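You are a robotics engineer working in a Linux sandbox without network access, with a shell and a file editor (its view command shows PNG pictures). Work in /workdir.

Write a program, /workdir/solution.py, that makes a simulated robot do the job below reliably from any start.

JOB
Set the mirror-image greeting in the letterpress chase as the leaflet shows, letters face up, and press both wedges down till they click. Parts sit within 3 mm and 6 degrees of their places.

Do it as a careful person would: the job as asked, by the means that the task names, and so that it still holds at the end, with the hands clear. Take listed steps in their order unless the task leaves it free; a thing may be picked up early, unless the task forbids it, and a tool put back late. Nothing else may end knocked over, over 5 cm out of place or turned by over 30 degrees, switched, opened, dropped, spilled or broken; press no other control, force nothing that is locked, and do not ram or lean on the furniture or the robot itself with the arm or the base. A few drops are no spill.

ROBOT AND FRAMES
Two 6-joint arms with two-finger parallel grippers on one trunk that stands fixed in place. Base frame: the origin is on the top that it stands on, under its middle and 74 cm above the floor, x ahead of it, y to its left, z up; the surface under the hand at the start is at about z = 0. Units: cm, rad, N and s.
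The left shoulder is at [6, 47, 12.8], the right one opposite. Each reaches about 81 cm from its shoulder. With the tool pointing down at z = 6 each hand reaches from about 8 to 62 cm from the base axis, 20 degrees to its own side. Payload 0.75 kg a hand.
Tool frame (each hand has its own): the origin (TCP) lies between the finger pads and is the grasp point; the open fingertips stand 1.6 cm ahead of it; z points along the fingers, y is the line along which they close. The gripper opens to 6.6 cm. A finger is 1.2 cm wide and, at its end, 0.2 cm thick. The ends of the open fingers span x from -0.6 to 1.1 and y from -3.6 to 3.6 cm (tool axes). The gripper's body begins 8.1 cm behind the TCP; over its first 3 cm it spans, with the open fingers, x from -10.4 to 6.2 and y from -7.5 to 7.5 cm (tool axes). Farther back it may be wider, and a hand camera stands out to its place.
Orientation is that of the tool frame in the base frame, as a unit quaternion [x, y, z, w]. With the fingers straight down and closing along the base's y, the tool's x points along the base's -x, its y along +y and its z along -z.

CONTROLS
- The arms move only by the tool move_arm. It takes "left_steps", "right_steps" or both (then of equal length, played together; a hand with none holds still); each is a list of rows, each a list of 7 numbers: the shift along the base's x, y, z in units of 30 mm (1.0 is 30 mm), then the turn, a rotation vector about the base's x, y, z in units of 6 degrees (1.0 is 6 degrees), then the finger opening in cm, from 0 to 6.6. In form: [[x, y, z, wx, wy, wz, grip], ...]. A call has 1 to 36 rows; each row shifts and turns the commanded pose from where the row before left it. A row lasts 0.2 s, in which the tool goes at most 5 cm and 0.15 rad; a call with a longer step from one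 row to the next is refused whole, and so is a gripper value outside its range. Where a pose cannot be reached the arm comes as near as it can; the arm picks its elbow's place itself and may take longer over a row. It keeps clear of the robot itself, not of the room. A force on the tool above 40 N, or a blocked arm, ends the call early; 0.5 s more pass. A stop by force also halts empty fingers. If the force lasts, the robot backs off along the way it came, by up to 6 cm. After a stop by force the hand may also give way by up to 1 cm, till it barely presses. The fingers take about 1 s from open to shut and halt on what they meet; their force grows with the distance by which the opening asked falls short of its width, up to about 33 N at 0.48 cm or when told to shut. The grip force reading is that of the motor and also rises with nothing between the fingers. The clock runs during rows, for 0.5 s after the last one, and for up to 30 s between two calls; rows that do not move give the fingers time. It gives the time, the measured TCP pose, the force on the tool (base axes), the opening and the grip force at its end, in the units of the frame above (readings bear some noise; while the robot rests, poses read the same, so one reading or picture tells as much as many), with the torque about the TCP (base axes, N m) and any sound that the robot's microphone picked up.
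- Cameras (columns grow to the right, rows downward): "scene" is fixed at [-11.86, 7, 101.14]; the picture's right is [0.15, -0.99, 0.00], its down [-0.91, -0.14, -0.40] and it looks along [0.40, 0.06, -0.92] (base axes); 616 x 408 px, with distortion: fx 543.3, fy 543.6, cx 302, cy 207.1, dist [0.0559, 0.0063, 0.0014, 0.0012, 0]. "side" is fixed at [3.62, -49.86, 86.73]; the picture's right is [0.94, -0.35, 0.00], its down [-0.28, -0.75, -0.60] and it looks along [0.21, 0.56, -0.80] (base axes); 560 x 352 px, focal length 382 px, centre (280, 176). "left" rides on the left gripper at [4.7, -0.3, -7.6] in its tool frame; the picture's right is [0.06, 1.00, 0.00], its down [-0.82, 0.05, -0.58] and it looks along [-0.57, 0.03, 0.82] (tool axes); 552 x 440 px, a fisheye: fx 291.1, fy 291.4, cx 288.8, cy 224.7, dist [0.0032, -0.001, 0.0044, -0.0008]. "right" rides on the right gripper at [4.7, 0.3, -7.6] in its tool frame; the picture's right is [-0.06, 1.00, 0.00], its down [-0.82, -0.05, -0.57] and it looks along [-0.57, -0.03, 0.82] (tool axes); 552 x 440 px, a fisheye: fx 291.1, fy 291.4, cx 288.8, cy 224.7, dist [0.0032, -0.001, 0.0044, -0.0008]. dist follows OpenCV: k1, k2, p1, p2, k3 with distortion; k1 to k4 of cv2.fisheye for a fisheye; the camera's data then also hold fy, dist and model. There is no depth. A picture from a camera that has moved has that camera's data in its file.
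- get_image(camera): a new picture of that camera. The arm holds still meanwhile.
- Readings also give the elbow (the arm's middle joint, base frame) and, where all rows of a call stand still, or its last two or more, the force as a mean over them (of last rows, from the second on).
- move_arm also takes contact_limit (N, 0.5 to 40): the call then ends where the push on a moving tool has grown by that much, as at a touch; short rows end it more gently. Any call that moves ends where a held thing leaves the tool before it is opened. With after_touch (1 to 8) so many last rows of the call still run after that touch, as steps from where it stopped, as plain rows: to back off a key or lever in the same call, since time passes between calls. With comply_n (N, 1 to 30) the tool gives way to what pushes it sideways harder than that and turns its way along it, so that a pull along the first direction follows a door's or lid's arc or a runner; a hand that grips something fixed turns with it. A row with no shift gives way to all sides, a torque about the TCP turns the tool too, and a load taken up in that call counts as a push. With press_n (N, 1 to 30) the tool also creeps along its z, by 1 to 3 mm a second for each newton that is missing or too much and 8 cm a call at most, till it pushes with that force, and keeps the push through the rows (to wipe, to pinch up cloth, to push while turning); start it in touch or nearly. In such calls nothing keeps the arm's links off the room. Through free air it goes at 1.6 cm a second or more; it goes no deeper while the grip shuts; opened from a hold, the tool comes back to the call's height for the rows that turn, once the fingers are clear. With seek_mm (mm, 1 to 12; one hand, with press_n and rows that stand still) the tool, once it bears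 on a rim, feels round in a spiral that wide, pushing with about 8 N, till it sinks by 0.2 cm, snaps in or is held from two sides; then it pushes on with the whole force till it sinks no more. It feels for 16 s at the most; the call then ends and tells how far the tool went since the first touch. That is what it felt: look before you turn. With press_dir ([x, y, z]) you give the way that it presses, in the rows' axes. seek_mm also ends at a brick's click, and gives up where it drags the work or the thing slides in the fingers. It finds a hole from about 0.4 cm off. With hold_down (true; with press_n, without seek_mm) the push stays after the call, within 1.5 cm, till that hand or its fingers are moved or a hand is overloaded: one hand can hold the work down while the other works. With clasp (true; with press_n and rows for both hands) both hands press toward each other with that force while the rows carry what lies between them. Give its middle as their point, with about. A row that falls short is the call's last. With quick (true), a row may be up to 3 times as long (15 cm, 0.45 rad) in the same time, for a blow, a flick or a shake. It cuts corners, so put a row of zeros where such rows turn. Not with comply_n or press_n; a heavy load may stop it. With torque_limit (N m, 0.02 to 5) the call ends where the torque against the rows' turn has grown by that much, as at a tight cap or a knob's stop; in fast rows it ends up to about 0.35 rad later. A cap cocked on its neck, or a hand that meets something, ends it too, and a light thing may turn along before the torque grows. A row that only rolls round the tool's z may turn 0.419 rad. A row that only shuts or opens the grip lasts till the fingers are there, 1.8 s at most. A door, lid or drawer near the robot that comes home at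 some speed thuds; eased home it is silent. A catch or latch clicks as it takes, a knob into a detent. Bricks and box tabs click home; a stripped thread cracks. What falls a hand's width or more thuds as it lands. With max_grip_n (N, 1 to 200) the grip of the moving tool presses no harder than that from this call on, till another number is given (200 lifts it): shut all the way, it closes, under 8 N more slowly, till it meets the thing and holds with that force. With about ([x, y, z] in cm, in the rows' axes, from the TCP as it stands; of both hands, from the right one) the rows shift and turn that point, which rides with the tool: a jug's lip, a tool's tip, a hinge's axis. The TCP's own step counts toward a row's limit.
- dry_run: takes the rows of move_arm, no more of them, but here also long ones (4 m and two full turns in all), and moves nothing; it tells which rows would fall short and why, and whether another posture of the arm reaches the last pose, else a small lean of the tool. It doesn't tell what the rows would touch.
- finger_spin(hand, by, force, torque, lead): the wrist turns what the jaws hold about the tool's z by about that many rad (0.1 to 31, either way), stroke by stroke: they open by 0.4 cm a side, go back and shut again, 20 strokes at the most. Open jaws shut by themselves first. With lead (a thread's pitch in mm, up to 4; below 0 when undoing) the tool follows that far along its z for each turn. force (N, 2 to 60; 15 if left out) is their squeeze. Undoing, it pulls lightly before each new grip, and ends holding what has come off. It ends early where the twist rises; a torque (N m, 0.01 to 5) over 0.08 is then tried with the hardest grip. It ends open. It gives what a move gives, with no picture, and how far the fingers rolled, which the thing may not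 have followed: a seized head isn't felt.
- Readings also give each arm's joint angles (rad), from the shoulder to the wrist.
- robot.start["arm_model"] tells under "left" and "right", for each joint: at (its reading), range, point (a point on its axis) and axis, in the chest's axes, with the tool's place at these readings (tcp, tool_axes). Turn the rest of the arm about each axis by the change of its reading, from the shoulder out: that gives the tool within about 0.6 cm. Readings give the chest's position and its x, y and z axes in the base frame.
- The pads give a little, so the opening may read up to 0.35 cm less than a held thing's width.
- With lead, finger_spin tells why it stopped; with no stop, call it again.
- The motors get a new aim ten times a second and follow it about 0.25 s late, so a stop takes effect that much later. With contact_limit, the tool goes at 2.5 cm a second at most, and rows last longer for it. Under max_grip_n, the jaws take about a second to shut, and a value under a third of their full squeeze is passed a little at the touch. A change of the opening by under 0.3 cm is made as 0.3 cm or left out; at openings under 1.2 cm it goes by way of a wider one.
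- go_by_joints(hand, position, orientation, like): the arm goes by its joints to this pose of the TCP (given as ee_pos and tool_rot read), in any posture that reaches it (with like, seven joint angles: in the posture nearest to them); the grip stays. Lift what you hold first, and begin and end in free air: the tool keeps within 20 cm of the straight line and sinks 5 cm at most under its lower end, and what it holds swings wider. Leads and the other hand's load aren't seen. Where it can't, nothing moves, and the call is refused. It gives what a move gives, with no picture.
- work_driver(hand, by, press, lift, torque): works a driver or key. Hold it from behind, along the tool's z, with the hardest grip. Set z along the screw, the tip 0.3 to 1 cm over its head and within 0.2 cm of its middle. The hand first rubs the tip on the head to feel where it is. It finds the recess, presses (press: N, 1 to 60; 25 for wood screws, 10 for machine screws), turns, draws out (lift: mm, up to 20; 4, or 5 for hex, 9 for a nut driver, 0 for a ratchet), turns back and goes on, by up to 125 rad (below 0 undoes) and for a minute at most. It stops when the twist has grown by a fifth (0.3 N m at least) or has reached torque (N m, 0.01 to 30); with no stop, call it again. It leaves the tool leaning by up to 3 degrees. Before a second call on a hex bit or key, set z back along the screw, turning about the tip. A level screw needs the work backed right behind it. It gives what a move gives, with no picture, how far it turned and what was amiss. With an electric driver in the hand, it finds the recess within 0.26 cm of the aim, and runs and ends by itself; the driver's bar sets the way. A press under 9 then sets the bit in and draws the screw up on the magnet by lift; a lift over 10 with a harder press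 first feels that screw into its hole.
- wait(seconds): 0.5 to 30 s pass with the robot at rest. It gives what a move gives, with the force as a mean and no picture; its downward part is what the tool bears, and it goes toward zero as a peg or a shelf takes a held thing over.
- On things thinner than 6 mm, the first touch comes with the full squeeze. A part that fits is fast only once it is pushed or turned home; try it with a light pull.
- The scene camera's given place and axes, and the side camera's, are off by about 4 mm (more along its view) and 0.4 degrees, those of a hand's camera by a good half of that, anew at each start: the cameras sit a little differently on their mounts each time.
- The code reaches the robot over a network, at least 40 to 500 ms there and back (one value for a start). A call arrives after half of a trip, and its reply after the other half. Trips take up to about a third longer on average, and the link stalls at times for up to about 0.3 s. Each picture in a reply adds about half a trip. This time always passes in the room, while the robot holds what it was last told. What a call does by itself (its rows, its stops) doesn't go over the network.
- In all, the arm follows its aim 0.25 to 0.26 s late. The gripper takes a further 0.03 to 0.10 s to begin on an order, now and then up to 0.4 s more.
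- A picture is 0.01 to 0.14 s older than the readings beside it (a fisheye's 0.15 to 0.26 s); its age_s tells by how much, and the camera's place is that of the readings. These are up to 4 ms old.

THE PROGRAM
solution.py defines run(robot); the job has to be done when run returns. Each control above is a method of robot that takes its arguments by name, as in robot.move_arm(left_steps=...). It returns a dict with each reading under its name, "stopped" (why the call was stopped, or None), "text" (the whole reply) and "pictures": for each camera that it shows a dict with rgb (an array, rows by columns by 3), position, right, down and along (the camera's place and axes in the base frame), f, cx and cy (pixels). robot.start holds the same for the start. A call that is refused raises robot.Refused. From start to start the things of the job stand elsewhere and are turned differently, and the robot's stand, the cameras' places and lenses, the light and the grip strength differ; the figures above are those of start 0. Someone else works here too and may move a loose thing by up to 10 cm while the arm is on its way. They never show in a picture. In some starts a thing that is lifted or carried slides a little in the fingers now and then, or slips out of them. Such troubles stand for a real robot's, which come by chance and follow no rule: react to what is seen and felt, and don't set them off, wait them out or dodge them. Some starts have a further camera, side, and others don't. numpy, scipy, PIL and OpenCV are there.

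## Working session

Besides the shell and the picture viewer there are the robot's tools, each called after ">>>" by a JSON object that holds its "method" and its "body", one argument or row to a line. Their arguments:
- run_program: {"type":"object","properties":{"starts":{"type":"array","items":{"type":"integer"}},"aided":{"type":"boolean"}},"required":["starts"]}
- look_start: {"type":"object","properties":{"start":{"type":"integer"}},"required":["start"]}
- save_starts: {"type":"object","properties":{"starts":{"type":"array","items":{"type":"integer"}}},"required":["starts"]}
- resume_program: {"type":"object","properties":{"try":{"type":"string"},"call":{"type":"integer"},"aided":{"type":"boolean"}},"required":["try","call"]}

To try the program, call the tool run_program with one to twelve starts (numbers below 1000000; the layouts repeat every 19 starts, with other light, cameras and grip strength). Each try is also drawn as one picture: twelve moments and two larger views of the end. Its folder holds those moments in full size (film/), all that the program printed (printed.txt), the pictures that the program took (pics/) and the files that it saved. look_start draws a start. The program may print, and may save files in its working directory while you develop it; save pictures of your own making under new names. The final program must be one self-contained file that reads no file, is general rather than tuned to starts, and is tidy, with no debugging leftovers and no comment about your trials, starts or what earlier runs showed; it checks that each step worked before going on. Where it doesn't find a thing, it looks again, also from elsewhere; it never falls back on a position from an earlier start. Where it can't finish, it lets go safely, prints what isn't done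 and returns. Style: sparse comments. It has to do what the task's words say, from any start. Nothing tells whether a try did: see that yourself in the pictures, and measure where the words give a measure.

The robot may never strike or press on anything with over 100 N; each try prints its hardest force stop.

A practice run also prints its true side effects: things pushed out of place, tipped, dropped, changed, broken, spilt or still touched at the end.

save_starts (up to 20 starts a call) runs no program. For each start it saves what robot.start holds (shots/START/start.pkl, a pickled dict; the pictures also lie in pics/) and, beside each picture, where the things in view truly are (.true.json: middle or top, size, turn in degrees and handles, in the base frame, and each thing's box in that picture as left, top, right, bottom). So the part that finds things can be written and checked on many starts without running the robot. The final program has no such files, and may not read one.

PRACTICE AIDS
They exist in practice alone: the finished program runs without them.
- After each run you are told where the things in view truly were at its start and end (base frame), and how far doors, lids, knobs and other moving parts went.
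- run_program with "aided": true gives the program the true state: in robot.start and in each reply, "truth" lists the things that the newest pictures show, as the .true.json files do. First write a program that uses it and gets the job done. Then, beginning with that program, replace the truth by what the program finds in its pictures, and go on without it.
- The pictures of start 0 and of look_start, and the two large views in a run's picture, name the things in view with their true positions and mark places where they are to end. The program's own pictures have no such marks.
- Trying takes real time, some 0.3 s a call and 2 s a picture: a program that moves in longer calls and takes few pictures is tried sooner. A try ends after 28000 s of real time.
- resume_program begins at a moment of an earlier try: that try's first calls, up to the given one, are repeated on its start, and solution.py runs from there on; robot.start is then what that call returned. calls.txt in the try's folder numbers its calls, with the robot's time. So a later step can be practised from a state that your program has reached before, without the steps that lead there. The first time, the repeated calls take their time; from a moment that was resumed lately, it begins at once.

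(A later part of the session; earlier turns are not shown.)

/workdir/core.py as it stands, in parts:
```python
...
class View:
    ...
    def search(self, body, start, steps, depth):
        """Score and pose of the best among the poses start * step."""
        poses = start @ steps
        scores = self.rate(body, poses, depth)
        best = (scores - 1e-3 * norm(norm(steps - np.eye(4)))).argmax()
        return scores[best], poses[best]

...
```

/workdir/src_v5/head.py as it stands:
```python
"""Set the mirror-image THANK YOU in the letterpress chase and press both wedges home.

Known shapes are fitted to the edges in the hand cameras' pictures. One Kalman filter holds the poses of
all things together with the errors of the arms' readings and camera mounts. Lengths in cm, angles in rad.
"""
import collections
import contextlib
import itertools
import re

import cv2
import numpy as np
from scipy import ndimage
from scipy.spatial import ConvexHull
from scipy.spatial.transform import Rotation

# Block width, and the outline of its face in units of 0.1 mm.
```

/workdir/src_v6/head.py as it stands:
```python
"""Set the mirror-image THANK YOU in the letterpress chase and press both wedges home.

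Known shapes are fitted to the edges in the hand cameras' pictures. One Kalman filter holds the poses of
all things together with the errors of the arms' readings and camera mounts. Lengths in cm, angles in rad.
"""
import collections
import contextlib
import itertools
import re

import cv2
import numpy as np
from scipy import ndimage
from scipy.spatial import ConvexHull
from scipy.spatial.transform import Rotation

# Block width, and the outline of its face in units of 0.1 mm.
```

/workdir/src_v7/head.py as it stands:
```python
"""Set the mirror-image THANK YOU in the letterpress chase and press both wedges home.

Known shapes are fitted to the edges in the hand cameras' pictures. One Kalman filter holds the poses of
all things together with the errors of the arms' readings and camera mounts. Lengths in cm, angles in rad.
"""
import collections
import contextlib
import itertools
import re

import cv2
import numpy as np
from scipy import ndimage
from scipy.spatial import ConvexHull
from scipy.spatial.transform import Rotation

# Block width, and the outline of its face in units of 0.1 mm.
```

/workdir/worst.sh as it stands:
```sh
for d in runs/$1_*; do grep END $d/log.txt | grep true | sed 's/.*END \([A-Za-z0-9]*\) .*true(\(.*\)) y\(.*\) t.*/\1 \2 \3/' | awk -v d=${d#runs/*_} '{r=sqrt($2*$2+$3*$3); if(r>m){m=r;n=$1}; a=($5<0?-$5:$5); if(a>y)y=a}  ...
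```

>>> {"method": "run_program", "body": {
  "starts": [308,309,310,311,312,313,314,315,316,317,318,306],
  "aided": true
}}

```text
start 308: the program ran to its end; ended at 1382 s after 809 calls; force stops 0; side effects: none; picture: runs/020_start308/film.png
truly, at the start (base frame, cm): letterpress chase middle [33.3, 3.1, 1.0], turned -84.0 degrees; type letter k block middle [13.2, 12.1, 1.2], turned -20.0 degrees; type letter n block middle [31.4, 35.7, 1.2], turned 61.0 degrees; type letter a block middle [47.6, -3.6, 1.2], turned -95.0 degrees; type letter h block middle [56.2, 33.2, 1.2], turned -122.0 degrees; type letter t block middle [49.4, 28.3, 1.2], turned 138.0 degrees; heart ornament middle [20.5, -5.2, 1.2], turned -40.0 degrees; type letter u block middle [27.1, 22.8, 1.2], turned 97.0 degrees; type letter o block middle [21.9, -17.1, 1.2], turned -86.0 degrees; type letter y block middle [43.9, 17.6, 1.2], turned -122.0 degrees; flower ornament middle [44.1, 26.5, 1.2], turned -42.0 degrees; long spacing bar middle [42.2, -32.1, 0.8], turned 179.0 degrees; long spacing bar middle [42.4, -22.6, 0.8], turned 170.0 degrees; short spacing bar middle [45.1, -14.7, 0.8], turned -63.0 degrees; long locking wedge middle [31.6, -26.1, 1.1], turned -133.0 degrees; short locking wedge middle [25.2, -11.7, 1.1], turned -118.0 degrees
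truly, at the end (base frame, cm): letterpress chase middle [33.3, 3.2, 1.0], turned -84.0 degrees; type letter k block middle [37.0, 10.4, 2.0], turned -84.0 degrees; type letter n block middle [37.3, 7.8, 2.0], turned -84.0 degrees; type letter a block middle [37.5, 5.4, 2.0], turned -84.0 degrees; type letter h block middle [37.8, 2.9, 2.0], turned -84.0 degrees; type letter t block middle [38.0, 0.6, 2.0], turned -84.0 degrees; heart ornament middle [32.5, 9.9, 2.0], turned -84.0 degrees; type letter u block middle [32.7, 7.4, 2.0], turned -84.0 degrees; type letter o block middle [32.9, 5.3, 2.0], turned 96.0 degrees; type letter y block middle [33.1, 3.1, 2.0], turned -84.0 degrees; flower ornament middle [33.4, 0.5, 2.0], turned -85.0 degrees; long spacing bar middle [30.5, 5.0, 1.6], turned 95.0 degrees; long spacing bar middle [35.2, 5.4, 1.6], turned 96.0 degrees; short spacing bar middle [35.1, -1.5, 1.6], turned 6.0 degrees; long locking wedge middle [28.5, 4.7, 1.9], turned 95.0 degrees; short locking wedge middle [35.2, -3.7, 1.9], turned -85.0 degrees
Done: the form is set and both wedges have clicked.
calls 809 sim 1382 real 1540 cpu 226

start 309: the program ran to its end; ended at 1459 s after 708 calls; force stops 0; side effects: none; picture: runs/020_start309/film.png
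truly, at the start (base frame, cm): letterpress chase middle [24.1, -1.4, 1.0], turned -84.0 degrees; type letter k block middle [51.0, 29.9, 1.2], turned -55.0 degrees; type letter n block middle [45.3, 29.7, 1.2], turned 38.0 degrees; type letter a block middle [27.9, 15.4, 1.2], turned 178.0 degrees; type letter h block middle [45.9, -4.9, 1.2], turned 53.0 degrees; type letter t block middle [25.0, 27.1, 1.2], turned -44.0 degrees; heart ornament middle [35.6, 7.6, 1.2], turned -88.0 degrees; type letter u block middle [44.1, 20.2, 1.2], turned -84.0 degrees; type letter o block middle [33.5, 37.1, 1.2], turned 106.0 degrees; type letter y block middle [24.3, 33.3, 1.2], turned 91.0 degrees; flower ornament middle [22.4, 19.5, 1.2], turned -84.0 degrees; long spacing bar middle [29.5, -15.1, 0.8], turned -10.0 degrees; long spacing bar middle [41.7, -29.6, 0.8], turned 173.0 degrees; short spacing bar middle [44.7, -12.1, 0.8], turned -161.0 degrees; long locking wedge middle [9.9, -15.4, 1.1], turned 166.0 degrees; short locking wedge middle [39.1, -4.7, 1.1], turned 18.0 degrees
truly, at the end (base frame, cm): letterpress chase middle [24.1, -1.4, 1.0], turned -84.0 degrees; type letter k block middle [27.7, 5.9, 2.0], turned -84.0 degrees; type letter n block middle [28.0, 3.3, 2.0], turned -84.0 degrees; type letter a block middle [28.3, 0.9, 2.0], turned -84.0 degrees; type letter h block middle [28.6, -1.5, 2.0], turned 96.0 degrees; type letter t block middle [28.8, -3.8, 2.0], turned -84.0 degrees; heart ornament middle [23.1, 5.4, 2.0], turned -84.0 degrees; type letter u block middle [23.4, 2.9, 2.0], turned -84.0 degrees; type letter o block middle [23.6, 0.8, 2.0], turned 96.0 degrees; type letter y block middle [23.9, -1.4, 2.0], turned -84.0 degrees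; flower ornament middle [24.2, -4.0, 2.0], turned -84.0 degrees; long spacing bar middle [26.0, 0.9, 1.6], turned 96.0 degrees; long spacing bar middle [21.4, 0.4, 1.6], turned 96.0 degrees; short spacing bar middle [25.9, -6.0, 1.6], turned 6.0 degrees; long locking wedge middle [19.3, 0.2, 1.9], turned -84.0 degrees; short locking wedge middle [26.1, -8.1, 1.9], turned 95.0 degrees
Done: the form is set and both wedges have clicked.
calls 708 sim 1459 real 1500 cpu 213

start 310: the program ran to its end; ended at 1827 s after 956 calls; force stops 0; side effects: none; picture: runs/020_start310/film.png
truly, at the start (base frame, cm): letterpress chase middle [18.2, 11.0, 1.0], turned 178.0 degrees; type letter k block middle [20.2, 23.1, 1.2], turned -81.0 degrees; type letter n block middle [33.8, 10.2, 1.2], turned 103.0 degrees; type letter a block middle [35.3, 35.3, 1.2], turned 10.0 degrees; type letter h block middle [46.3, 9.5, 1.2], turned 136.0 degrees; type letter t block middle [33.3, 15.1, 1.2], turned 115.0 degrees; heart ornament middle [25.8, 35.5, 1.2], turned 54.0 degrees; type letter u block middle [17.7, -5.3, 1.2], turned -118.0 degrees; type letter o block middle [47.9, 22.5, 1.2], turned 22.0 degrees; type letter y block middle [48.2, 40.1, 1.2], turned 49.0 degrees; flower ornament middle [6.2, 23.3, 1.2], turned -88.0 degrees; long spacing bar middle [35.9, -11.9, 0.8], turned -87.0 degrees; long spacing bar middle [40.2, 1.5, 0.8], turned 84.0 degrees; short spacing bar middle [41.7, -13.4, 0.8], turned -65.0 degrees; long locking wedge middle [30.7, -20.4, 1.1], turned 75.0 degrees; short locking wedge middle [43.8, -29.7, 1.1], turned -82.0 degrees
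truly, at the end (base frame, cm): letterpress chase middle [18.2, 11.0, 1.0], turned 178.0 degrees; type letter k block middle [24.9, 6.3, 2.0], turned 178.0 degrees; type letter n block middle [22.3, 6.4, 2.0], turned 178.0 degrees; type letter a block middle [19.8, 6.5, 2.0], turned 178.0 degrees; type letter h block middle [17.3, 6.6, 2.0], turned 178.0 degrees; type letter t block middle [15.0, 6.7, 2.0], turned 178.0 degrees; heart ornament middle [25.0, 10.9, 2.0], turned 178.0 degrees; type letter u block middle [22.6, 11.0, 2.0], turned 178.0 degrees; type letter o block middle [20.4, 11.1, 2.0], turned -2.0 degrees; type letter y block middle [18.2, 11.2, 2.0], turned 178.0 degrees; flower ornament middle [15.7, 11.3, 2.0], turned -2.0 degrees; long spacing bar middle [20.4, 13.4, 1.6], turned -2.0 degrees; long spacing bar middle [20.2, 8.8, 1.6], turned -2.0 degrees; short spacing bar middle [13.3, 9.9, 1.6], turned -92.0 degrees; long locking wedge middle [20.4, 15.6, 1.9], turned 178.0 degrees; short locking wedge middle [11.2, 10.0, 1.9], turned 178.0 degrees
Done: the form is set and both wedges have clicked.
calls 956 sim 1827 real 1829 cpu 272

start 311: the program ran to its end; ended at 1158 s after 736 calls; force stops 0; side effects: none; picture: runs/020_start311/film.png
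truly, at the start (base frame, cm): letterpress chase middle [31.7, 7.1, 1.0], turned 180.0 degrees; type letter k block middle [27.6, 31.2, 1.2], turned 124.0 degrees; type letter n block middle [12.6, 27.2, 1.2], turned 117.0 degrees; type letter a block middle [44.2, 20.1, 1.2], turned -112.0 degrees; type letter h block middle [14.4, 2.6, 1.2], turned 93.0 degrees; type letter t block middle [29.4, 42.5, 1.2], turned 58.0 degrees; heart ornament middle [23.9, 41.8, 1.2], turned 52.0 degrees; type letter u block middle [16.6, 9.2, 1.2], turned -117.0 degrees; type letter o block middle [33.3, 31.8, 1.2], turned 60.0 degrees; type letter y block middle [37.4, 23.1, 1.2], turned -112.0 degrees; flower ornament middle [7.6, 4.4, 1.2], turned -58.0 degrees; long spacing bar middle [12.3, -15.4, 0.8], turned -79.0 degrees; long spacing bar middle [35.2, -20.6, 0.8], turned 32.0 degrees; short spacing bar middle [40.2, -7.9, 0.8], turned 114.0 degrees; long locking wedge middle [29.0, -13.4, 1.1], turned -172.0 degrees; short locking wedge middle [23.6, -23.3, 1.1], turned -170.0 degrees
truly, at the end (base frame, cm): letterpress chase middle [31.7, 7.1, 1.0], turned 180.0 degrees; type letter k block middle [38.5, 2.7, 2.0], turned 180.0 degrees; type letter n block middle [35.9, 2.7, 2.0], turned 180.0 degrees; type letter a block middle [33.5, 2.7, 2.0], turned 180.0 degrees; type letter h block middle [31.0, 2.7, 2.0], turned 0.0 degrees; type letter t block middle [28.7, 2.7, 2.0], turned 180.0 degrees; heart ornament middle [38.5, 7.3, 2.0], turned 180.0 degrees; type letter u block middle [36.0, 7.3, 2.0], turned 180.0 degrees; type letter o block middle [33.8, 7.3, 2.0], turned 0.0 degrees; type letter y block middle [31.6, 7.3, 2.0], turned 180.0 degrees; flower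 ornament middle [29.1, 7.3, 2.0], turned 180.0 degrees; long spacing bar middle [33.8, 9.6, 1.6], turned 0.0 degrees; long spacing bar middle [33.7, 5.0, 1.6], turned 0.0 degrees; short spacing bar middle [26.8, 5.8, 1.6], turned 90.0 degrees; long locking wedge middle [33.7, 11.7, 1.9], turned 0.0 degrees; short locking wedge middle [24.7, 5.9, 1.9], turned 179.0 degrees
Done: the form is set and both wedges have clicked.
calls 736 sim 1158 real 1224 cpu 154

start 312: the program ran to its end; ended at 1295 s after 758 calls; force stops 0; side effects: none; picture: runs/020_start312/film.png
truly, at the start (base frame, cm): letterpress chase middle [19.1, 2.9, 1.0], turned -176.0 degrees; type letter k block middle [45.8, 35.0, 1.2], turned -45.0 degrees; type letter n block middle [28.9, 21.7, 1.2], turned -33.0 degrees; type letter a block middle [23.2, 22.9, 1.2], turned -57.0 degrees; type letter h block middle [38.8, 31.4, 1.2], turned -116.0 degrees; type letter t block middle [30.6, 15.3, 1.2], turned -58.0 degrees; heart ornament middle [42.6, -0.2, 1.2], turned -38.0 degrees; type letter u block middle [28.1, 27.7, 1.2], turned 86.0 degrees; type letter o block middle [30.4, -16.3, 1.2], turned 41.0 degrees; type letter y block middle [43.4, 6.6, 1.2], turned 112.0 degrees; flower ornament middle [24.2, 34.7, 1.2], turned -9.0 degrees; long spacing bar middle [35.7, -23.5, 0.8], turned 87.0 degrees; long spacing bar middle [35.6, -8.9, 0.8], turned -177.0 degrees; short spacing bar middle [46.9, -13.9, 0.8], turned -92.0 degrees; long locking wedge middle [18.4, -26.7, 1.1], turned -109.0 degrees; short locking wedge middle [40.0, -24.6, 1.1], turned 13.0 degrees
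truly, at the end (base frame, cm): letterpress chase middle [19.1, 2.9, 1.0], turned -176.0 degrees; type letter k block middle [26.2, -1.0, 2.0], turned -176.0 degrees; type letter n block middle [23.6, -1.2, 2.0], turned -176.0 degrees; type letter a block middle [21.2, -1.4, 2.0], turned -176.0 degrees; type letter h block middle [18.7, -1.6, 2.0], turned 4.0 degrees; type letter t block middle [16.4, -1.7, 2.0], turned -176.0 degrees; heart ornament middle [25.9, 3.6, 2.0], turned -176.0 degrees; type letter u block middle [23.4, 3.4, 2.0], turned -176.0 degrees; type letter o block middle [21.2, 3.3, 2.0], turned 4.0 degrees; type letter y block middle [19.0, 3.1, 2.0], turned -176.0 degrees; flower ornament middle [16.5, 2.9, 2.0], turned 4.0 degrees; long spacing bar middle [21.0, 5.6, 1.6], turned -175.0 degrees; long spacing bar middle [21.4, 1.0, 1.6], turned -176.0 degrees; short spacing bar middle [14.4, 1.3, 1.6], turned -86.0 degrees; long locking wedge middle [20.8, 7.7, 1.9], turned 4.0 degrees; short locking wedge middle [12.3, 1.2, 1.9], turned 5.0 degrees
Done: the form is set and both wedges have clicked.
calls 757 sim 1295 real 1439 cpu 221

start 313: the program ran to its end; ended at 1299 s after 726 calls; force stops 0; side effects: none; picture: runs/020_start313/film.png
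truly, at the start (base frame, cm): letterpress chase middle [22.1, 4.9, 1.0], turned -71.0 degrees; type letter k block middle [43.8, 29.6, 1.2], turned 90.0 degrees; type letter n block middle [42.8, 46.0, 1.2], turned -94.0 degrees; type letter a block middle [19.9, 41.2, 1.2], turned -156.0 degrees; type letter h block middle [27.5, 37.5, 1.2], turned -85.0 degrees; type letter t block middle [35.5, -12.5, 1.2], turned -29.0 degrees; heart ornament middle [46.8, 37.5, 1.2], turned 16.0 degrees; type letter u block middle [35.5, 14.9, 1.2], turned -149.0 degrees; type letter o block middle [35.9, 37.2, 1.2], turned -147.0 degrees; type letter y block middle [41.0, 13.6, 1.2], turned -43.0 degrees; flower ornament middle [20.7, 32.5, 1.2], turned -154.0 degrees; long spacing bar middle [13.6, -14.4, 0.8], turned 170.0 degrees; long spacing bar middle [36.4, -0.5, 0.8], turned -91.0 degrees; short spacing bar middle [43.7, -15.5, 0.8], turned 109.0 degrees; long locking wedge middle [44.2, 6.4, 1.1], turned 54.0 degrees; short locking wedge middle [24.7, -15.1, 1.1], turned 72.0 degrees
truly, at the end (base frame, cm): letterpress chase middle [22.1, 4.9, 1.0], turned -71.0 degrees; type letter k block middle [24.1, 12.8, 2.0], turned -71.0 degrees; type letter n block middle [24.9, 10.4, 2.0], turned -71.0 degrees; type letter a block middle [25.7, 8.1, 2.0], turned -71.0 degrees; type letter h block middle [26.5, 5.7, 2.0], turned -71.0 degrees; type letter t block middle [27.3, 3.5, 2.0], turned -71.0 degrees; heart ornament middle [19.7, 11.3, 2.0], turned -71.0 degrees; type letter u block middle [20.5, 9.0, 2.0], turned -71.0 degrees; type letter o block middle [21.2, 6.9, 2.0], turned 109.0 degrees; type letter y block middle [21.9, 4.9, 2.0], turned -71.0 degrees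; flower ornament middle [22.8, 2.5, 2.0], turned -71.0 degrees; long spacing bar middle [19.1, 6.1, 1.6], turned 109.0 degrees; long spacing bar middle [23.4, 7.6, 1.6], turned -71.0 degrees; short spacing bar middle [24.9, 0.7, 1.6], turned 19.0 degrees; long locking wedge middle [17.1, 5.3, 1.9], turned 108.0 degrees; short locking wedge middle [25.6, -1.3, 1.9], turned -71.0 degrees
Done: the form is set and both wedges have clicked.
calls 726 sim 1299 real 1394 cpu 199

start 314: the program ran to its end; ended at 1381 s after 841 calls; force stops 0; side effects: none; picture: runs/020_start314/film.png
truly, at the start (base frame, cm): letterpress chase middle [37.8, 4.4, 1.0], turned -121.0 degrees; type letter k block middle [23.7, 27.9, 1.2], turned 172.0 degrees; type letter n block middle [26.4, 35.2, 1.2], turned -103.0 degrees; type letter a block middle [31.3, 21.2, 1.2], turned -36.0 degrees; type letter h block middle [42.2, 31.6, 1.2], turned -70.0 degrees; type letter t block middle [12.2, 8.3, 1.2], turned -41.0 degrees; heart ornament middle [34.6, 34.3, 1.2], turned 53.0 degrees; type letter u block middle [46.8, 20.5, 1.2], turned 73.0 degrees; type letter o block middle [41.7, 38.4, 1.2], turned 36.0 degrees; type letter y block middle [37.8, 23.1, 1.2], turned 116.0 degrees; flower ornament middle [19.6, 3.0, 1.2], turned -14.0 degrees; long spacing bar middle [25.1, -25.3, 0.8], turned 7.0 degrees; long spacing bar middle [46.5, -15.9, 0.8], turned -87.0 degrees; short spacing bar middle [19.4, -8.6, 0.8], turned -122.0 degrees; long locking wedge middle [35.0, -14.4, 1.1], turned 27.0 degrees; short locking wedge middle [17.4, -18.0, 1.1], turned 97.0 degrees
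truly, at the end (base frame, cm): letterpress chase middle [37.8, 4.4, 1.0], turned -121.0 degrees; type letter k block middle [45.1, 8.0, 2.0], turned -121.0 degrees; type letter n block middle [43.8, 5.7, 2.0], turned -121.0 degrees; type letter a block middle [42.5, 3.7, 2.0], turned -121.0 degrees; type letter h block middle [41.2, 1.5, 2.0], turned -121.0 degrees; type letter t block middle [40.0, -0.4, 2.0], turned -121.0 degrees; heart ornament middle [41.2, 10.3, 2.0], turned -122.0 degrees; type letter u block middle [39.9, 8.2, 2.0], turned -122.0 degrees; type letter o block middle [38.7, 6.4, 2.0], turned 58.0 degrees; type letter y block middle [37.6, 4.5, 2.0], turned -122.0 degrees; flower ornament middle [36.2, 2.3, 2.0], turned 58.0 degrees; long spacing bar middle [36.7, 7.5, 1.6], turned -122.0 degrees; long spacing bar middle [40.7, 5.1, 1.6], turned -121.0 degrees; short spacing bar middle [36.4, -0.4, 1.6], turned -31.0 degrees; long locking wedge middle [34.9, 8.5, 1.9], turned 59.0 degrees; short locking wedge middle [35.2, -2.2, 1.9], turned -121.0 degrees
Done: the form is set and both wedges have clicked.
calls 841 sim 1381 real 1506 cpu 233

start 315: the program ran to its end; ended at 1208 s after 687 calls; force stops 0; side effects: none; picture: runs/020_start315/film.png
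truly, at the start (base frame, cm): letterpress chase middle [40.1, -3.3, 1.0], turned -97.0 degrees; type letter k block middle [19.3, 29.1, 1.2], turned -170.0 degrees; type letter n block middle [32.5, 15.3, 1.2], turned -1.0 degrees; type letter a block middle [32.2, 24.7, 1.2], turned -167.0 degrees; type letter h block middle [50.2, 34.2, 1.2], turned -40.0 degrees; type letter t block middle [46.5, 28.8, 1.2], turned 73.0 degrees; heart ornament middle [20.6, 7.8, 1.2], turned -174.0 degrees; type letter u block middle [38.9, 25.5, 1.2], turned -36.0 degrees; type letter o block middle [19.7, 14.6, 1.2], turned 120.0 degrees; type letter y block middle [27.4, 15.6, 1.2], turned -15.0 degrees; flower ornament middle [39.6, 37.3, 1.2], turned 155.0 degrees; long spacing bar middle [21.0, -1.8, 0.8], turned 130.0 degrees; long spacing bar middle [23.8, -26.3, 0.8], turned -27.0 degrees; short spacing bar middle [33.8, -25.5, 0.8], turned -74.0 degrees; long locking wedge middle [24.0, -15.8, 1.1], turned 18.0 degrees; short locking wedge middle [53.7, -30.3, 1.1], turned 13.0 degrees
truly, at the end (base frame, cm): letterpress chase middle [40.2, -3.3, 1.0], turned -97.0 degrees; type letter k block middle [45.4, 2.9, 2.0], turned -97.0 degrees; type letter n block middle [45.0, 0.3, 2.0], turned -97.0 degrees; type letter a block middle [44.7, -2.1, 2.0], turned -97.0 degrees; type letter h block middle [44.4, -4.6, 2.0], turned 83.0 degrees; type letter t block middle [44.1, -6.9, 2.0], turned -97.0 degrees; heart ornament middle [40.8, 3.5, 2.0], turned -97.0 degrees; type letter u block middle [40.5, 1.0, 2.0], turned -97.0 degrees; type letter o block middle [40.2, -1.2, 2.0], turned -97.0 degrees; type letter y block middle [39.9, -3.3, 2.0], turned -97.0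 degrees; flower ornament middle [39.6, -5.9, 2.0], turned -97.0 degrees; long spacing bar middle [42.5, -1.5, 1.6], turned 83.0 degrees; long spacing bar middle [37.9, -1.0, 1.6], turned 83.0 degrees; short spacing bar middle [40.8, -8.3, 1.6], turned -7.0 degrees; long locking wedge middle [35.8, -0.7, 1.9], turned -97.0 degrees; short locking wedge middle [40.5, -10.4, 1.9], turned 84.0 degrees
Done: the form is set and both wedges have clicked.
calls 687 sim 1208 real 1272 cpu 166

start 316: the program ran to its end; ended at 1293 s after 722 calls; force stops 0; side effects: none; picture: runs/020_start316/film.png
truly, at the start (base frame, cm): letterpress chase middle [32.4, 0.7, 1.0], turned -84.0 degrees; type letter k block middle [28.9, 31.0, 1.2], turned -9.0 degrees; type letter n block middle [18.3, 11.8, 1.2], turned 95.0 degrees; type letter a block middle [34.7, 16.2, 1.2], turned -80.0 degrees; type letter h block middle [14.7, 35.2, 1.2], turned 156.0 degrees; type letter t block middle [16.2, -0.9, 1.2], turned -176.0 degrees; heart ornament middle [35.8, 26.9, 1.2], turned -63.0 degrees; type letter u block middle [26.9, 19.5, 1.2], turned 135.0 degrees; type letter o block middle [16.9, 6.8, 1.2], turned -25.0 degrees; type letter y block middle [48.0, 6.9, 1.2], turned -141.0 degrees; flower ornament middle [16.0, -6.5, 1.2], turned -36.0 degrees; long spacing bar middle [47.4, -5.3, 0.8], turned 101.0 degrees; long spacing bar middle [33.2, -17.4, 0.8], turned -41.0 degrees; short spacing bar middle [35.4, -28.6, 0.8], turned 13.0 degrees; long locking wedge middle [22.3, -15.2, 1.1], turned 84.0 degrees; short locking wedge middle [45.7, -20.9, 1.1], turned 6.0 degrees
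truly, at the end (base frame, cm): letterpress chase middle [32.4, 0.7, 1.0], turned -84.0 degrees; type letter k block middle [36.1, 7.9, 2.0], turned -84.0 degrees; type letter n block middle [36.3, 5.3, 2.0], turned -84.0 degrees; type letter a block middle [36.6, 2.9, 2.0], turned -84.0 degrees; type letter h block middle [36.8, 0.4, 2.0], turned -84.0 degrees; type letter t block middle [37.1, -1.9, 2.0], turned -84.0 degrees; heart ornament middle [31.5, 7.5, 2.0], turned -84.0 degrees; type letter u block middle [31.7, 5.0, 2.0], turned -84.0 degrees; type letter o block middle [32.0, 2.8, 2.0], turned -84.0 degrees; type letter y block middle [32.2, 0.7, 2.0], turned -84.0 degrees; flower ornament middle [32.4, -1.9, 2.0], turned -84.0 degrees; long spacing bar middle [34.3, 3.0, 1.6], turned -84.0 degrees; long spacing bar middle [29.7, 2.5, 1.6], turned 96.0 degrees; short spacing bar middle [34.1, -4.0, 1.6], turned -174.0 degrees; long locking wedge middle [27.5, 2.3, 1.9], turned 96.0 degrees; short locking wedge middle [34.3, -6.1, 1.9], turned 95.0 degrees
Done: the form is set and both wedges have clicked.
calls 722 sim 1293 real 1434 cpu 207

start 317: the program ran to its end; ended at 1336 s after 655 calls; force stops 0; side effects: none; picture: runs/020_start317/film.png
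truly, at the start (base frame, cm): letterpress chase middle [31.9, 0.0, 1.0], turned -90.0 degrees; type letter k block middle [16.7, 1.3, 1.2], turned 134.0 degrees; type letter n block middle [29.3, 19.7, 1.2], turned -32.0 degrees; type letter a block middle [29.3, 29.2, 1.2], turned 150.0 degrees; type letter h block middle [48.2, -3.3, 1.2], turned 39.0 degrees; type letter t block middle [10.8, 24.5, 1.2], turned 60.0 degrees; heart ornament middle [54.4, 24.0, 1.2], turned -75.0 degrees; type letter u block middle [47.7, 5.7, 1.2], turned 0.0 degrees; type letter o block middle [48.4, 25.0, 1.2], turned 167.0 degrees; type letter y block middle [19.2, 16.0, 1.2], turned -177.0 degrees; flower ornament middle [43.3, 17.9, 1.2], turned -38.0 degrees; long spacing bar middle [9.6, -11.1, 0.8], turned 112.0 degrees; long spacing bar middle [43.4, -23.1, 0.8], turned 127.0 degrees; short spacing bar middle [42.9, 5.0, 0.8], turned -94.0 degrees; long locking wedge middle [47.4, -9.8, 1.1], turned -54.0 degrees; short locking wedge middle [35.8, -23.1, 1.1], turned 175.0 degrees
truly, at the end (base frame, cm): letterpress chase middle [32.2, -0.1, 1.0], turned -90.0 degrees; type letter k block middle [36.6, 6.7, 2.0], turned -90.0 degrees; type letter n block middle [36.6, 4.1, 2.0], turned -90.0 degrees; type letter a block middle [36.6, 1.7, 2.0], turned -90.0 degrees; type letter h block middle [36.6, -0.8, 2.0], turned -90.0 degrees; type letter t block middle [36.6, -3.1, 2.0], turned -90.0 degrees; heart ornament middle [32.0, 6.7, 2.0], turned -90.0 degrees; type letter u block middle [32.0, 4.3, 2.0], turned -90.0 degrees; type letter o block middle [32.0, 2.1, 2.0], turned 90.0 degrees; type letter y block middle [32.0, -0.1, 2.0], turned -90.0 degrees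; flower ornament middle [32.0, -2.6, 2.0], turned -90.0 degrees; long spacing bar middle [29.7, 2.0, 1.6], turned 90.0 degrees; long spacing bar middle [34.3, 2.0, 1.6], turned -90.0 degrees; short spacing bar middle [33.4, -4.9, 1.6], turned 0.0 degrees; long locking wedge middle [27.5, 1.9, 1.9], turned 90.0 degrees; short locking wedge middle [33.4, -7.1, 1.9], turned 89.0 degrees
Done: the form is set and both wedges have clicked.
calls 655 sim 1336 real 1892 cpu 193

start 318: the program ran to its end; ended at 1232 s after 689 calls; force stops 0; side effects: none; picture: runs/020_start318/film.png
truly, at the start (base frame, cm): letterpress chase middle [30.2, 0.4, 1.0], turned -89.0 degrees; type letter k block middle [22.9, 26.6, 1.2], turned -103.0 degrees; type letter n block middle [10.0, 2.0, 1.2], turned -102.0 degrees; type letter a block middle [29.0, 37.7, 1.2], turned -55.0 degrees; type letter h block middle [32.1, 14.0, 1.2], turned -33.0 degrees; type letter t block middle [32.2, 22.6, 1.2], turned -96.0 degrees; heart ornament middle [28.7, 30.0, 1.2], turned 97.0 degrees; type letter u block middle [48.7, 24.2, 1.2], turned 131.0 degrees; type letter o block middle [43.0, -3.8, 1.2], turned 174.0 degrees; type letter y block middle [48.1, 12.7, 1.2], turned 42.0 degrees; flower ornament middle [41.4, 16.4, 1.2], turned 110.0 degrees; long spacing bar middle [29.9, -24.2, 0.8], turned -57.0 degrees; long spacing bar middle [43.9, -22.4, 0.8], turned 69.0 degrees; short spacing bar middle [45.0, -13.4, 0.8], turned -175.0 degrees; long locking wedge middle [11.9, -15.4, 1.1], turned -157.0 degrees; short locking wedge middle [46.4, 2.1, 1.1], turned 155.0 degrees
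truly, at the end (base frame, cm): letterpress chase middle [30.2, 0.4, 1.0], turned -89.0 degrees; type letter k block middle [34.5, 7.3, 2.0], turned -89.0 degrees; type letter n block middle [34.5, 4.7, 2.0], turned -89.0 degrees; type letter a block middle [34.6, 2.3, 2.0], turned -89.0 degrees; type letter h block middle [34.6, -0.2, 2.0], turned 91.0 degrees; type letter t block middle [34.7, -2.5, 2.0], turned -89.0 degrees; heart ornament middle [29.9, 7.2, 2.0], turned -89.0 degrees; type letter u block middle [29.9, 4.7, 2.0], turned -89.0 degrees; type letter o block middle [30.0, 2.6, 2.0], turned -89.0 degrees; type letter y block middle [30.0, 0.4, 2.0], turned -89.0 degrees; flower ornament middle [30.1, -2.2, 2.0], turned 91.0 degrees; long spacing bar middle [32.3, 2.5, 1.6], turned -89.0 degrees; long spacing bar middle [27.7, 2.4, 1.6], turned 91.0 degrees; short spacing bar middle [31.6, -4.4, 1.6], turned 1.0 degrees; long locking wedge middle [25.5, 2.3, 1.9], turned -89.0 degrees; short locking wedge middle [31.6, -6.6, 1.9], turned -88.0 degrees
Done: the form is set and both wedges have clicked.
calls 689 sim 1232 real 1363 cpu 196

start 306: the program ran to its end; ended at 1798 s after 875 calls; force stops 0; side effects: none; picture: runs/020_start306/film.png
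truly, at the start (base frame, cm): letterpress chase middle [29.1, -0.7, 1.0], turned 29.0 degrees; type letter k block middle [41.8, 20.7, 1.2], turned -123.0 degrees; type letter n block middle [34.4, 19.3, 1.2], turned -169.0 degrees; type letter a block middle [22.3, 14.9, 1.2], turned 72.0 degrees; type letter h block middle [41.2, 13.9, 1.2], turned 74.0 degrees; type letter t block middle [29.3, 15.2, 1.2], turned 58.0 degrees; heart ornament middle [23.0, 28.7, 1.2], turned 153.0 degrees; type letter u block middle [11.6, 30.1, 1.2], turned 90.0 degrees; type letter o block middle [34.7, 34.0, 1.2], turned 88.0 degrees; type letter y block middle [45.0, -1.9, 1.2], turned 144.0 degrees; flower ornament middle [41.1, 31.4, 1.2], turned 77.0 degrees; long spacing bar middle [29.6, -31.4, 0.8], turned -7.0 degrees; long spacing bar middle [44.7, -16.5, 0.8], turned 88.0 degrees; short spacing bar middle [60.0, -25.6, 0.8], turned 28.0 degrees; long locking wedge middle [33.5, -18.4, 1.1], turned -93.0 degrees; short locking wedge middle [22.6, -23.4, 1.1], turned 105.0 degrees
truly, at the end (base frame, cm): letterpress chase middle [29.1, -0.7, 1.0], turned 29.0 degrees; type letter k block middle [21.0, -0.1, 2.0], turned 29.0 degrees; type letter n block middle [23.3, 1.1, 2.0], turned 29.0 degrees; type letter a block middle [25.4, 2.3, 2.0], turned 29.0 degrees; type letter h block middle [27.6, 3.5, 2.0], turned 29.0 degrees; type letter t block middle [29.6, 4.6, 2.0], turned 29.0 degrees; heart ornament middle [23.2, -4.1, 2.0], turned 29.0 degrees; type letter u block middle [25.4, -2.9, 2.0], turned 29.0 degrees; type letter o block middle [27.3, -1.9, 2.0], turned -151.0 degrees; type letter y block middle [29.2, -0.8, 2.0], turned 29.0 degrees; flower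 ornament middle [31.5, 0.4, 2.0], turned 29.0 degrees; long spacing bar middle [28.5, -3.9, 1.6], turned 29.0 degrees; long spacing bar middle [26.3, 0.2, 1.6], turned 29.0 degrees; short spacing bar middle [32.8, 2.8, 1.6], turned 119.0 degrees; long locking wedge middle [29.5, -5.7, 1.9], turned -151.0 degrees; short locking wedge middle [34.6, 3.7, 1.9], turned 29.0 degrees
Done: the form is set and both wedges have clicked.
calls 875 sim 1798 real 1778 cpu 247
```

```bash
cd /workdir && bash worst.sh 020; python - <<'E'
import glob,re
for d in sorted(glob.glob('runs/020_*')):
    o=[]
    for l in open(d+'/log.txt'):
        if l.startswith('FORCED'): o.append('| '+l.split()[1])
        elif l.startswith('  FOUND'):
            m=re.search(r"FOUND \S+ (\w+) .* t(\d+) z.*', (\d+), ",l); o.append('%s%s/%s'%(m[1][0],m[2],m[3]) if m else '?')
        elif 'left the tool' in l: o.append('SLIP')
        elif 'out of reach' in l: o.append('[reach%s]'%re.search(r'#(\d+)',l)[1])
        elif re.search('ABANDON|CONFIRM|OVERVIEW',l) and o: o.append(l.split()[2][:3].lower()+l.split()[0])
        elif 'Error' in l: o.append(l)
    print(d[-3:],' '.join(o))
E
```

```text
start306:b3 0.15/0  start308:w2 0.17/1  start309:H 0.10/1  start310:H 0.09/0  start311:Y 0.11/1  start312:Y 0.10/1  start313:w2 0.12/1  start314:fl 0.13/1  start315:T 0.16/1  start316:b3 0.13/1  start317:b3 0.11/1  start318:w2 0.13/1  
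306 | A f180/180 f90/90 f0/0 con#237 | O a6/0 f0/0 | b2 a95/0 f89/0 | w2 a99/2 f90/90 f0/0
308 | N f90/90 f0/0 | b1 f90/90 | fl a18/23 f0/0 | w1 a84/17 a86/17 f90/90 f0/0
309 | H [reach115] [reach119] [reach122] f180/28 f90/90 f0/0 | U f0/0 | b3 f90/0 | w1 [reach556] [reach560] f90/90 f90/90 f0/0
310 | T f180/90 f180/180 f90/90 f0/0 | O a92/90 f0/0 con#426 | b2 a86/166 f90/180 con#588 | w2 f90/90 a134/0 f90/90 f0/0
311 [reach204] | H f0/0 [reach270] | b1 a171/0 f180/0 | he f90/90 f0/0 [reach697] | w2 f0/0
312 | H f90/90 f0/0 | U f90/90 f0/0 [reach433] | b2 a101/37 f90/0 | w2 [reach627] ove#629 [reach639] f90/90 f0/0
313 | T f90/90 f0/0 | b1 f90/180 | Y f90/90 f0/0 | w2 f90/90 f0/0
314 | K f90/90 f90/90 f0/0 | he f90/90 f0/0 | b2 a92/87 f90/90 con#655 | w1 a60/53 f0/0
315 | b1 f90/0 | he f90/90 f0/0 | U f0/0 | w2 f0/0
316 | T f90/90 f0/0 | he f0/0 | b2 a87/6 a90/6 f90/0 | w2 f0/0
317 | H f90/90 f90/90 f0/0 | Y f90/90 f0/0 | b2 f90/90 | w2 f0/0
318 | N a2/0 f0/0 | U f90/90 f0/0 | b2 f90/90 | w2 a1/0 f0/0
```

```bash
cd /workdir && ls && cat build.sh && diff -r src src_v7; wc -l src/*.py && ./build.sh final && wc solution.py && python -m pyflakes solution.py; awk 'length>120' solution.py | wc -l
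```

```text
a1.py
a10.py
a11.py
a12.py
a13.py
a14.py
a2.py
a3.py
a4.py
a5.py
a6.py
a7.py
a8.py
a9.py
b1.py
b2.py
build.sh
c1.py
c2.py
c3.py
c4.py
c5.py
c6.py
core.py
cs.py
d1.py
d2.py
d3.py
d4.py
d5.py
d6.py
d7.py
dev.py
devtools.py
ed.py
final_v6.py
k1.py
k2.py
k3.py
k4.py
kin.py
loc.py
loc2.py
loc3.py
loc4.py
loc5.py
loc6.py
pics
runs
seg.sh
shots
slides.py
slips.sh
snap.py
solution.py
src
src_v1
src_v2
src_v3
src_v4
src_v5
src_v6
src_v7
start0
sumlog.py
tmp
tools_mont.py
vis0.py
vis1.py
worst.sh
#!/bin/bash
cd /workdir
cat src/head.py src/glyphs.py src/see.py src/arm.py src/world.py src/plan.py src/job.py > core.py
if [ "$1" = final ]; then grep -v '#DEV' core.py > solution.py; else cat core.py src/devtail.py > solution.py; fi
python -c "import solution"
   259 src/arm.py
   118 src/devtail.py
    22 src/exp_ctl.py
    47 src/exp_drop.py
    18 src/exp_ident.py
    23 src/exp_slip.py
    42 src/glyphs.py
    17 src/head.py
   490 src/job.py
   181 src/plan.py
   702 src/see.py
   191 src/world.py
  2110 total
 1881 11503 93019 solution.py
13
python3.13: No module named pyflakes
```

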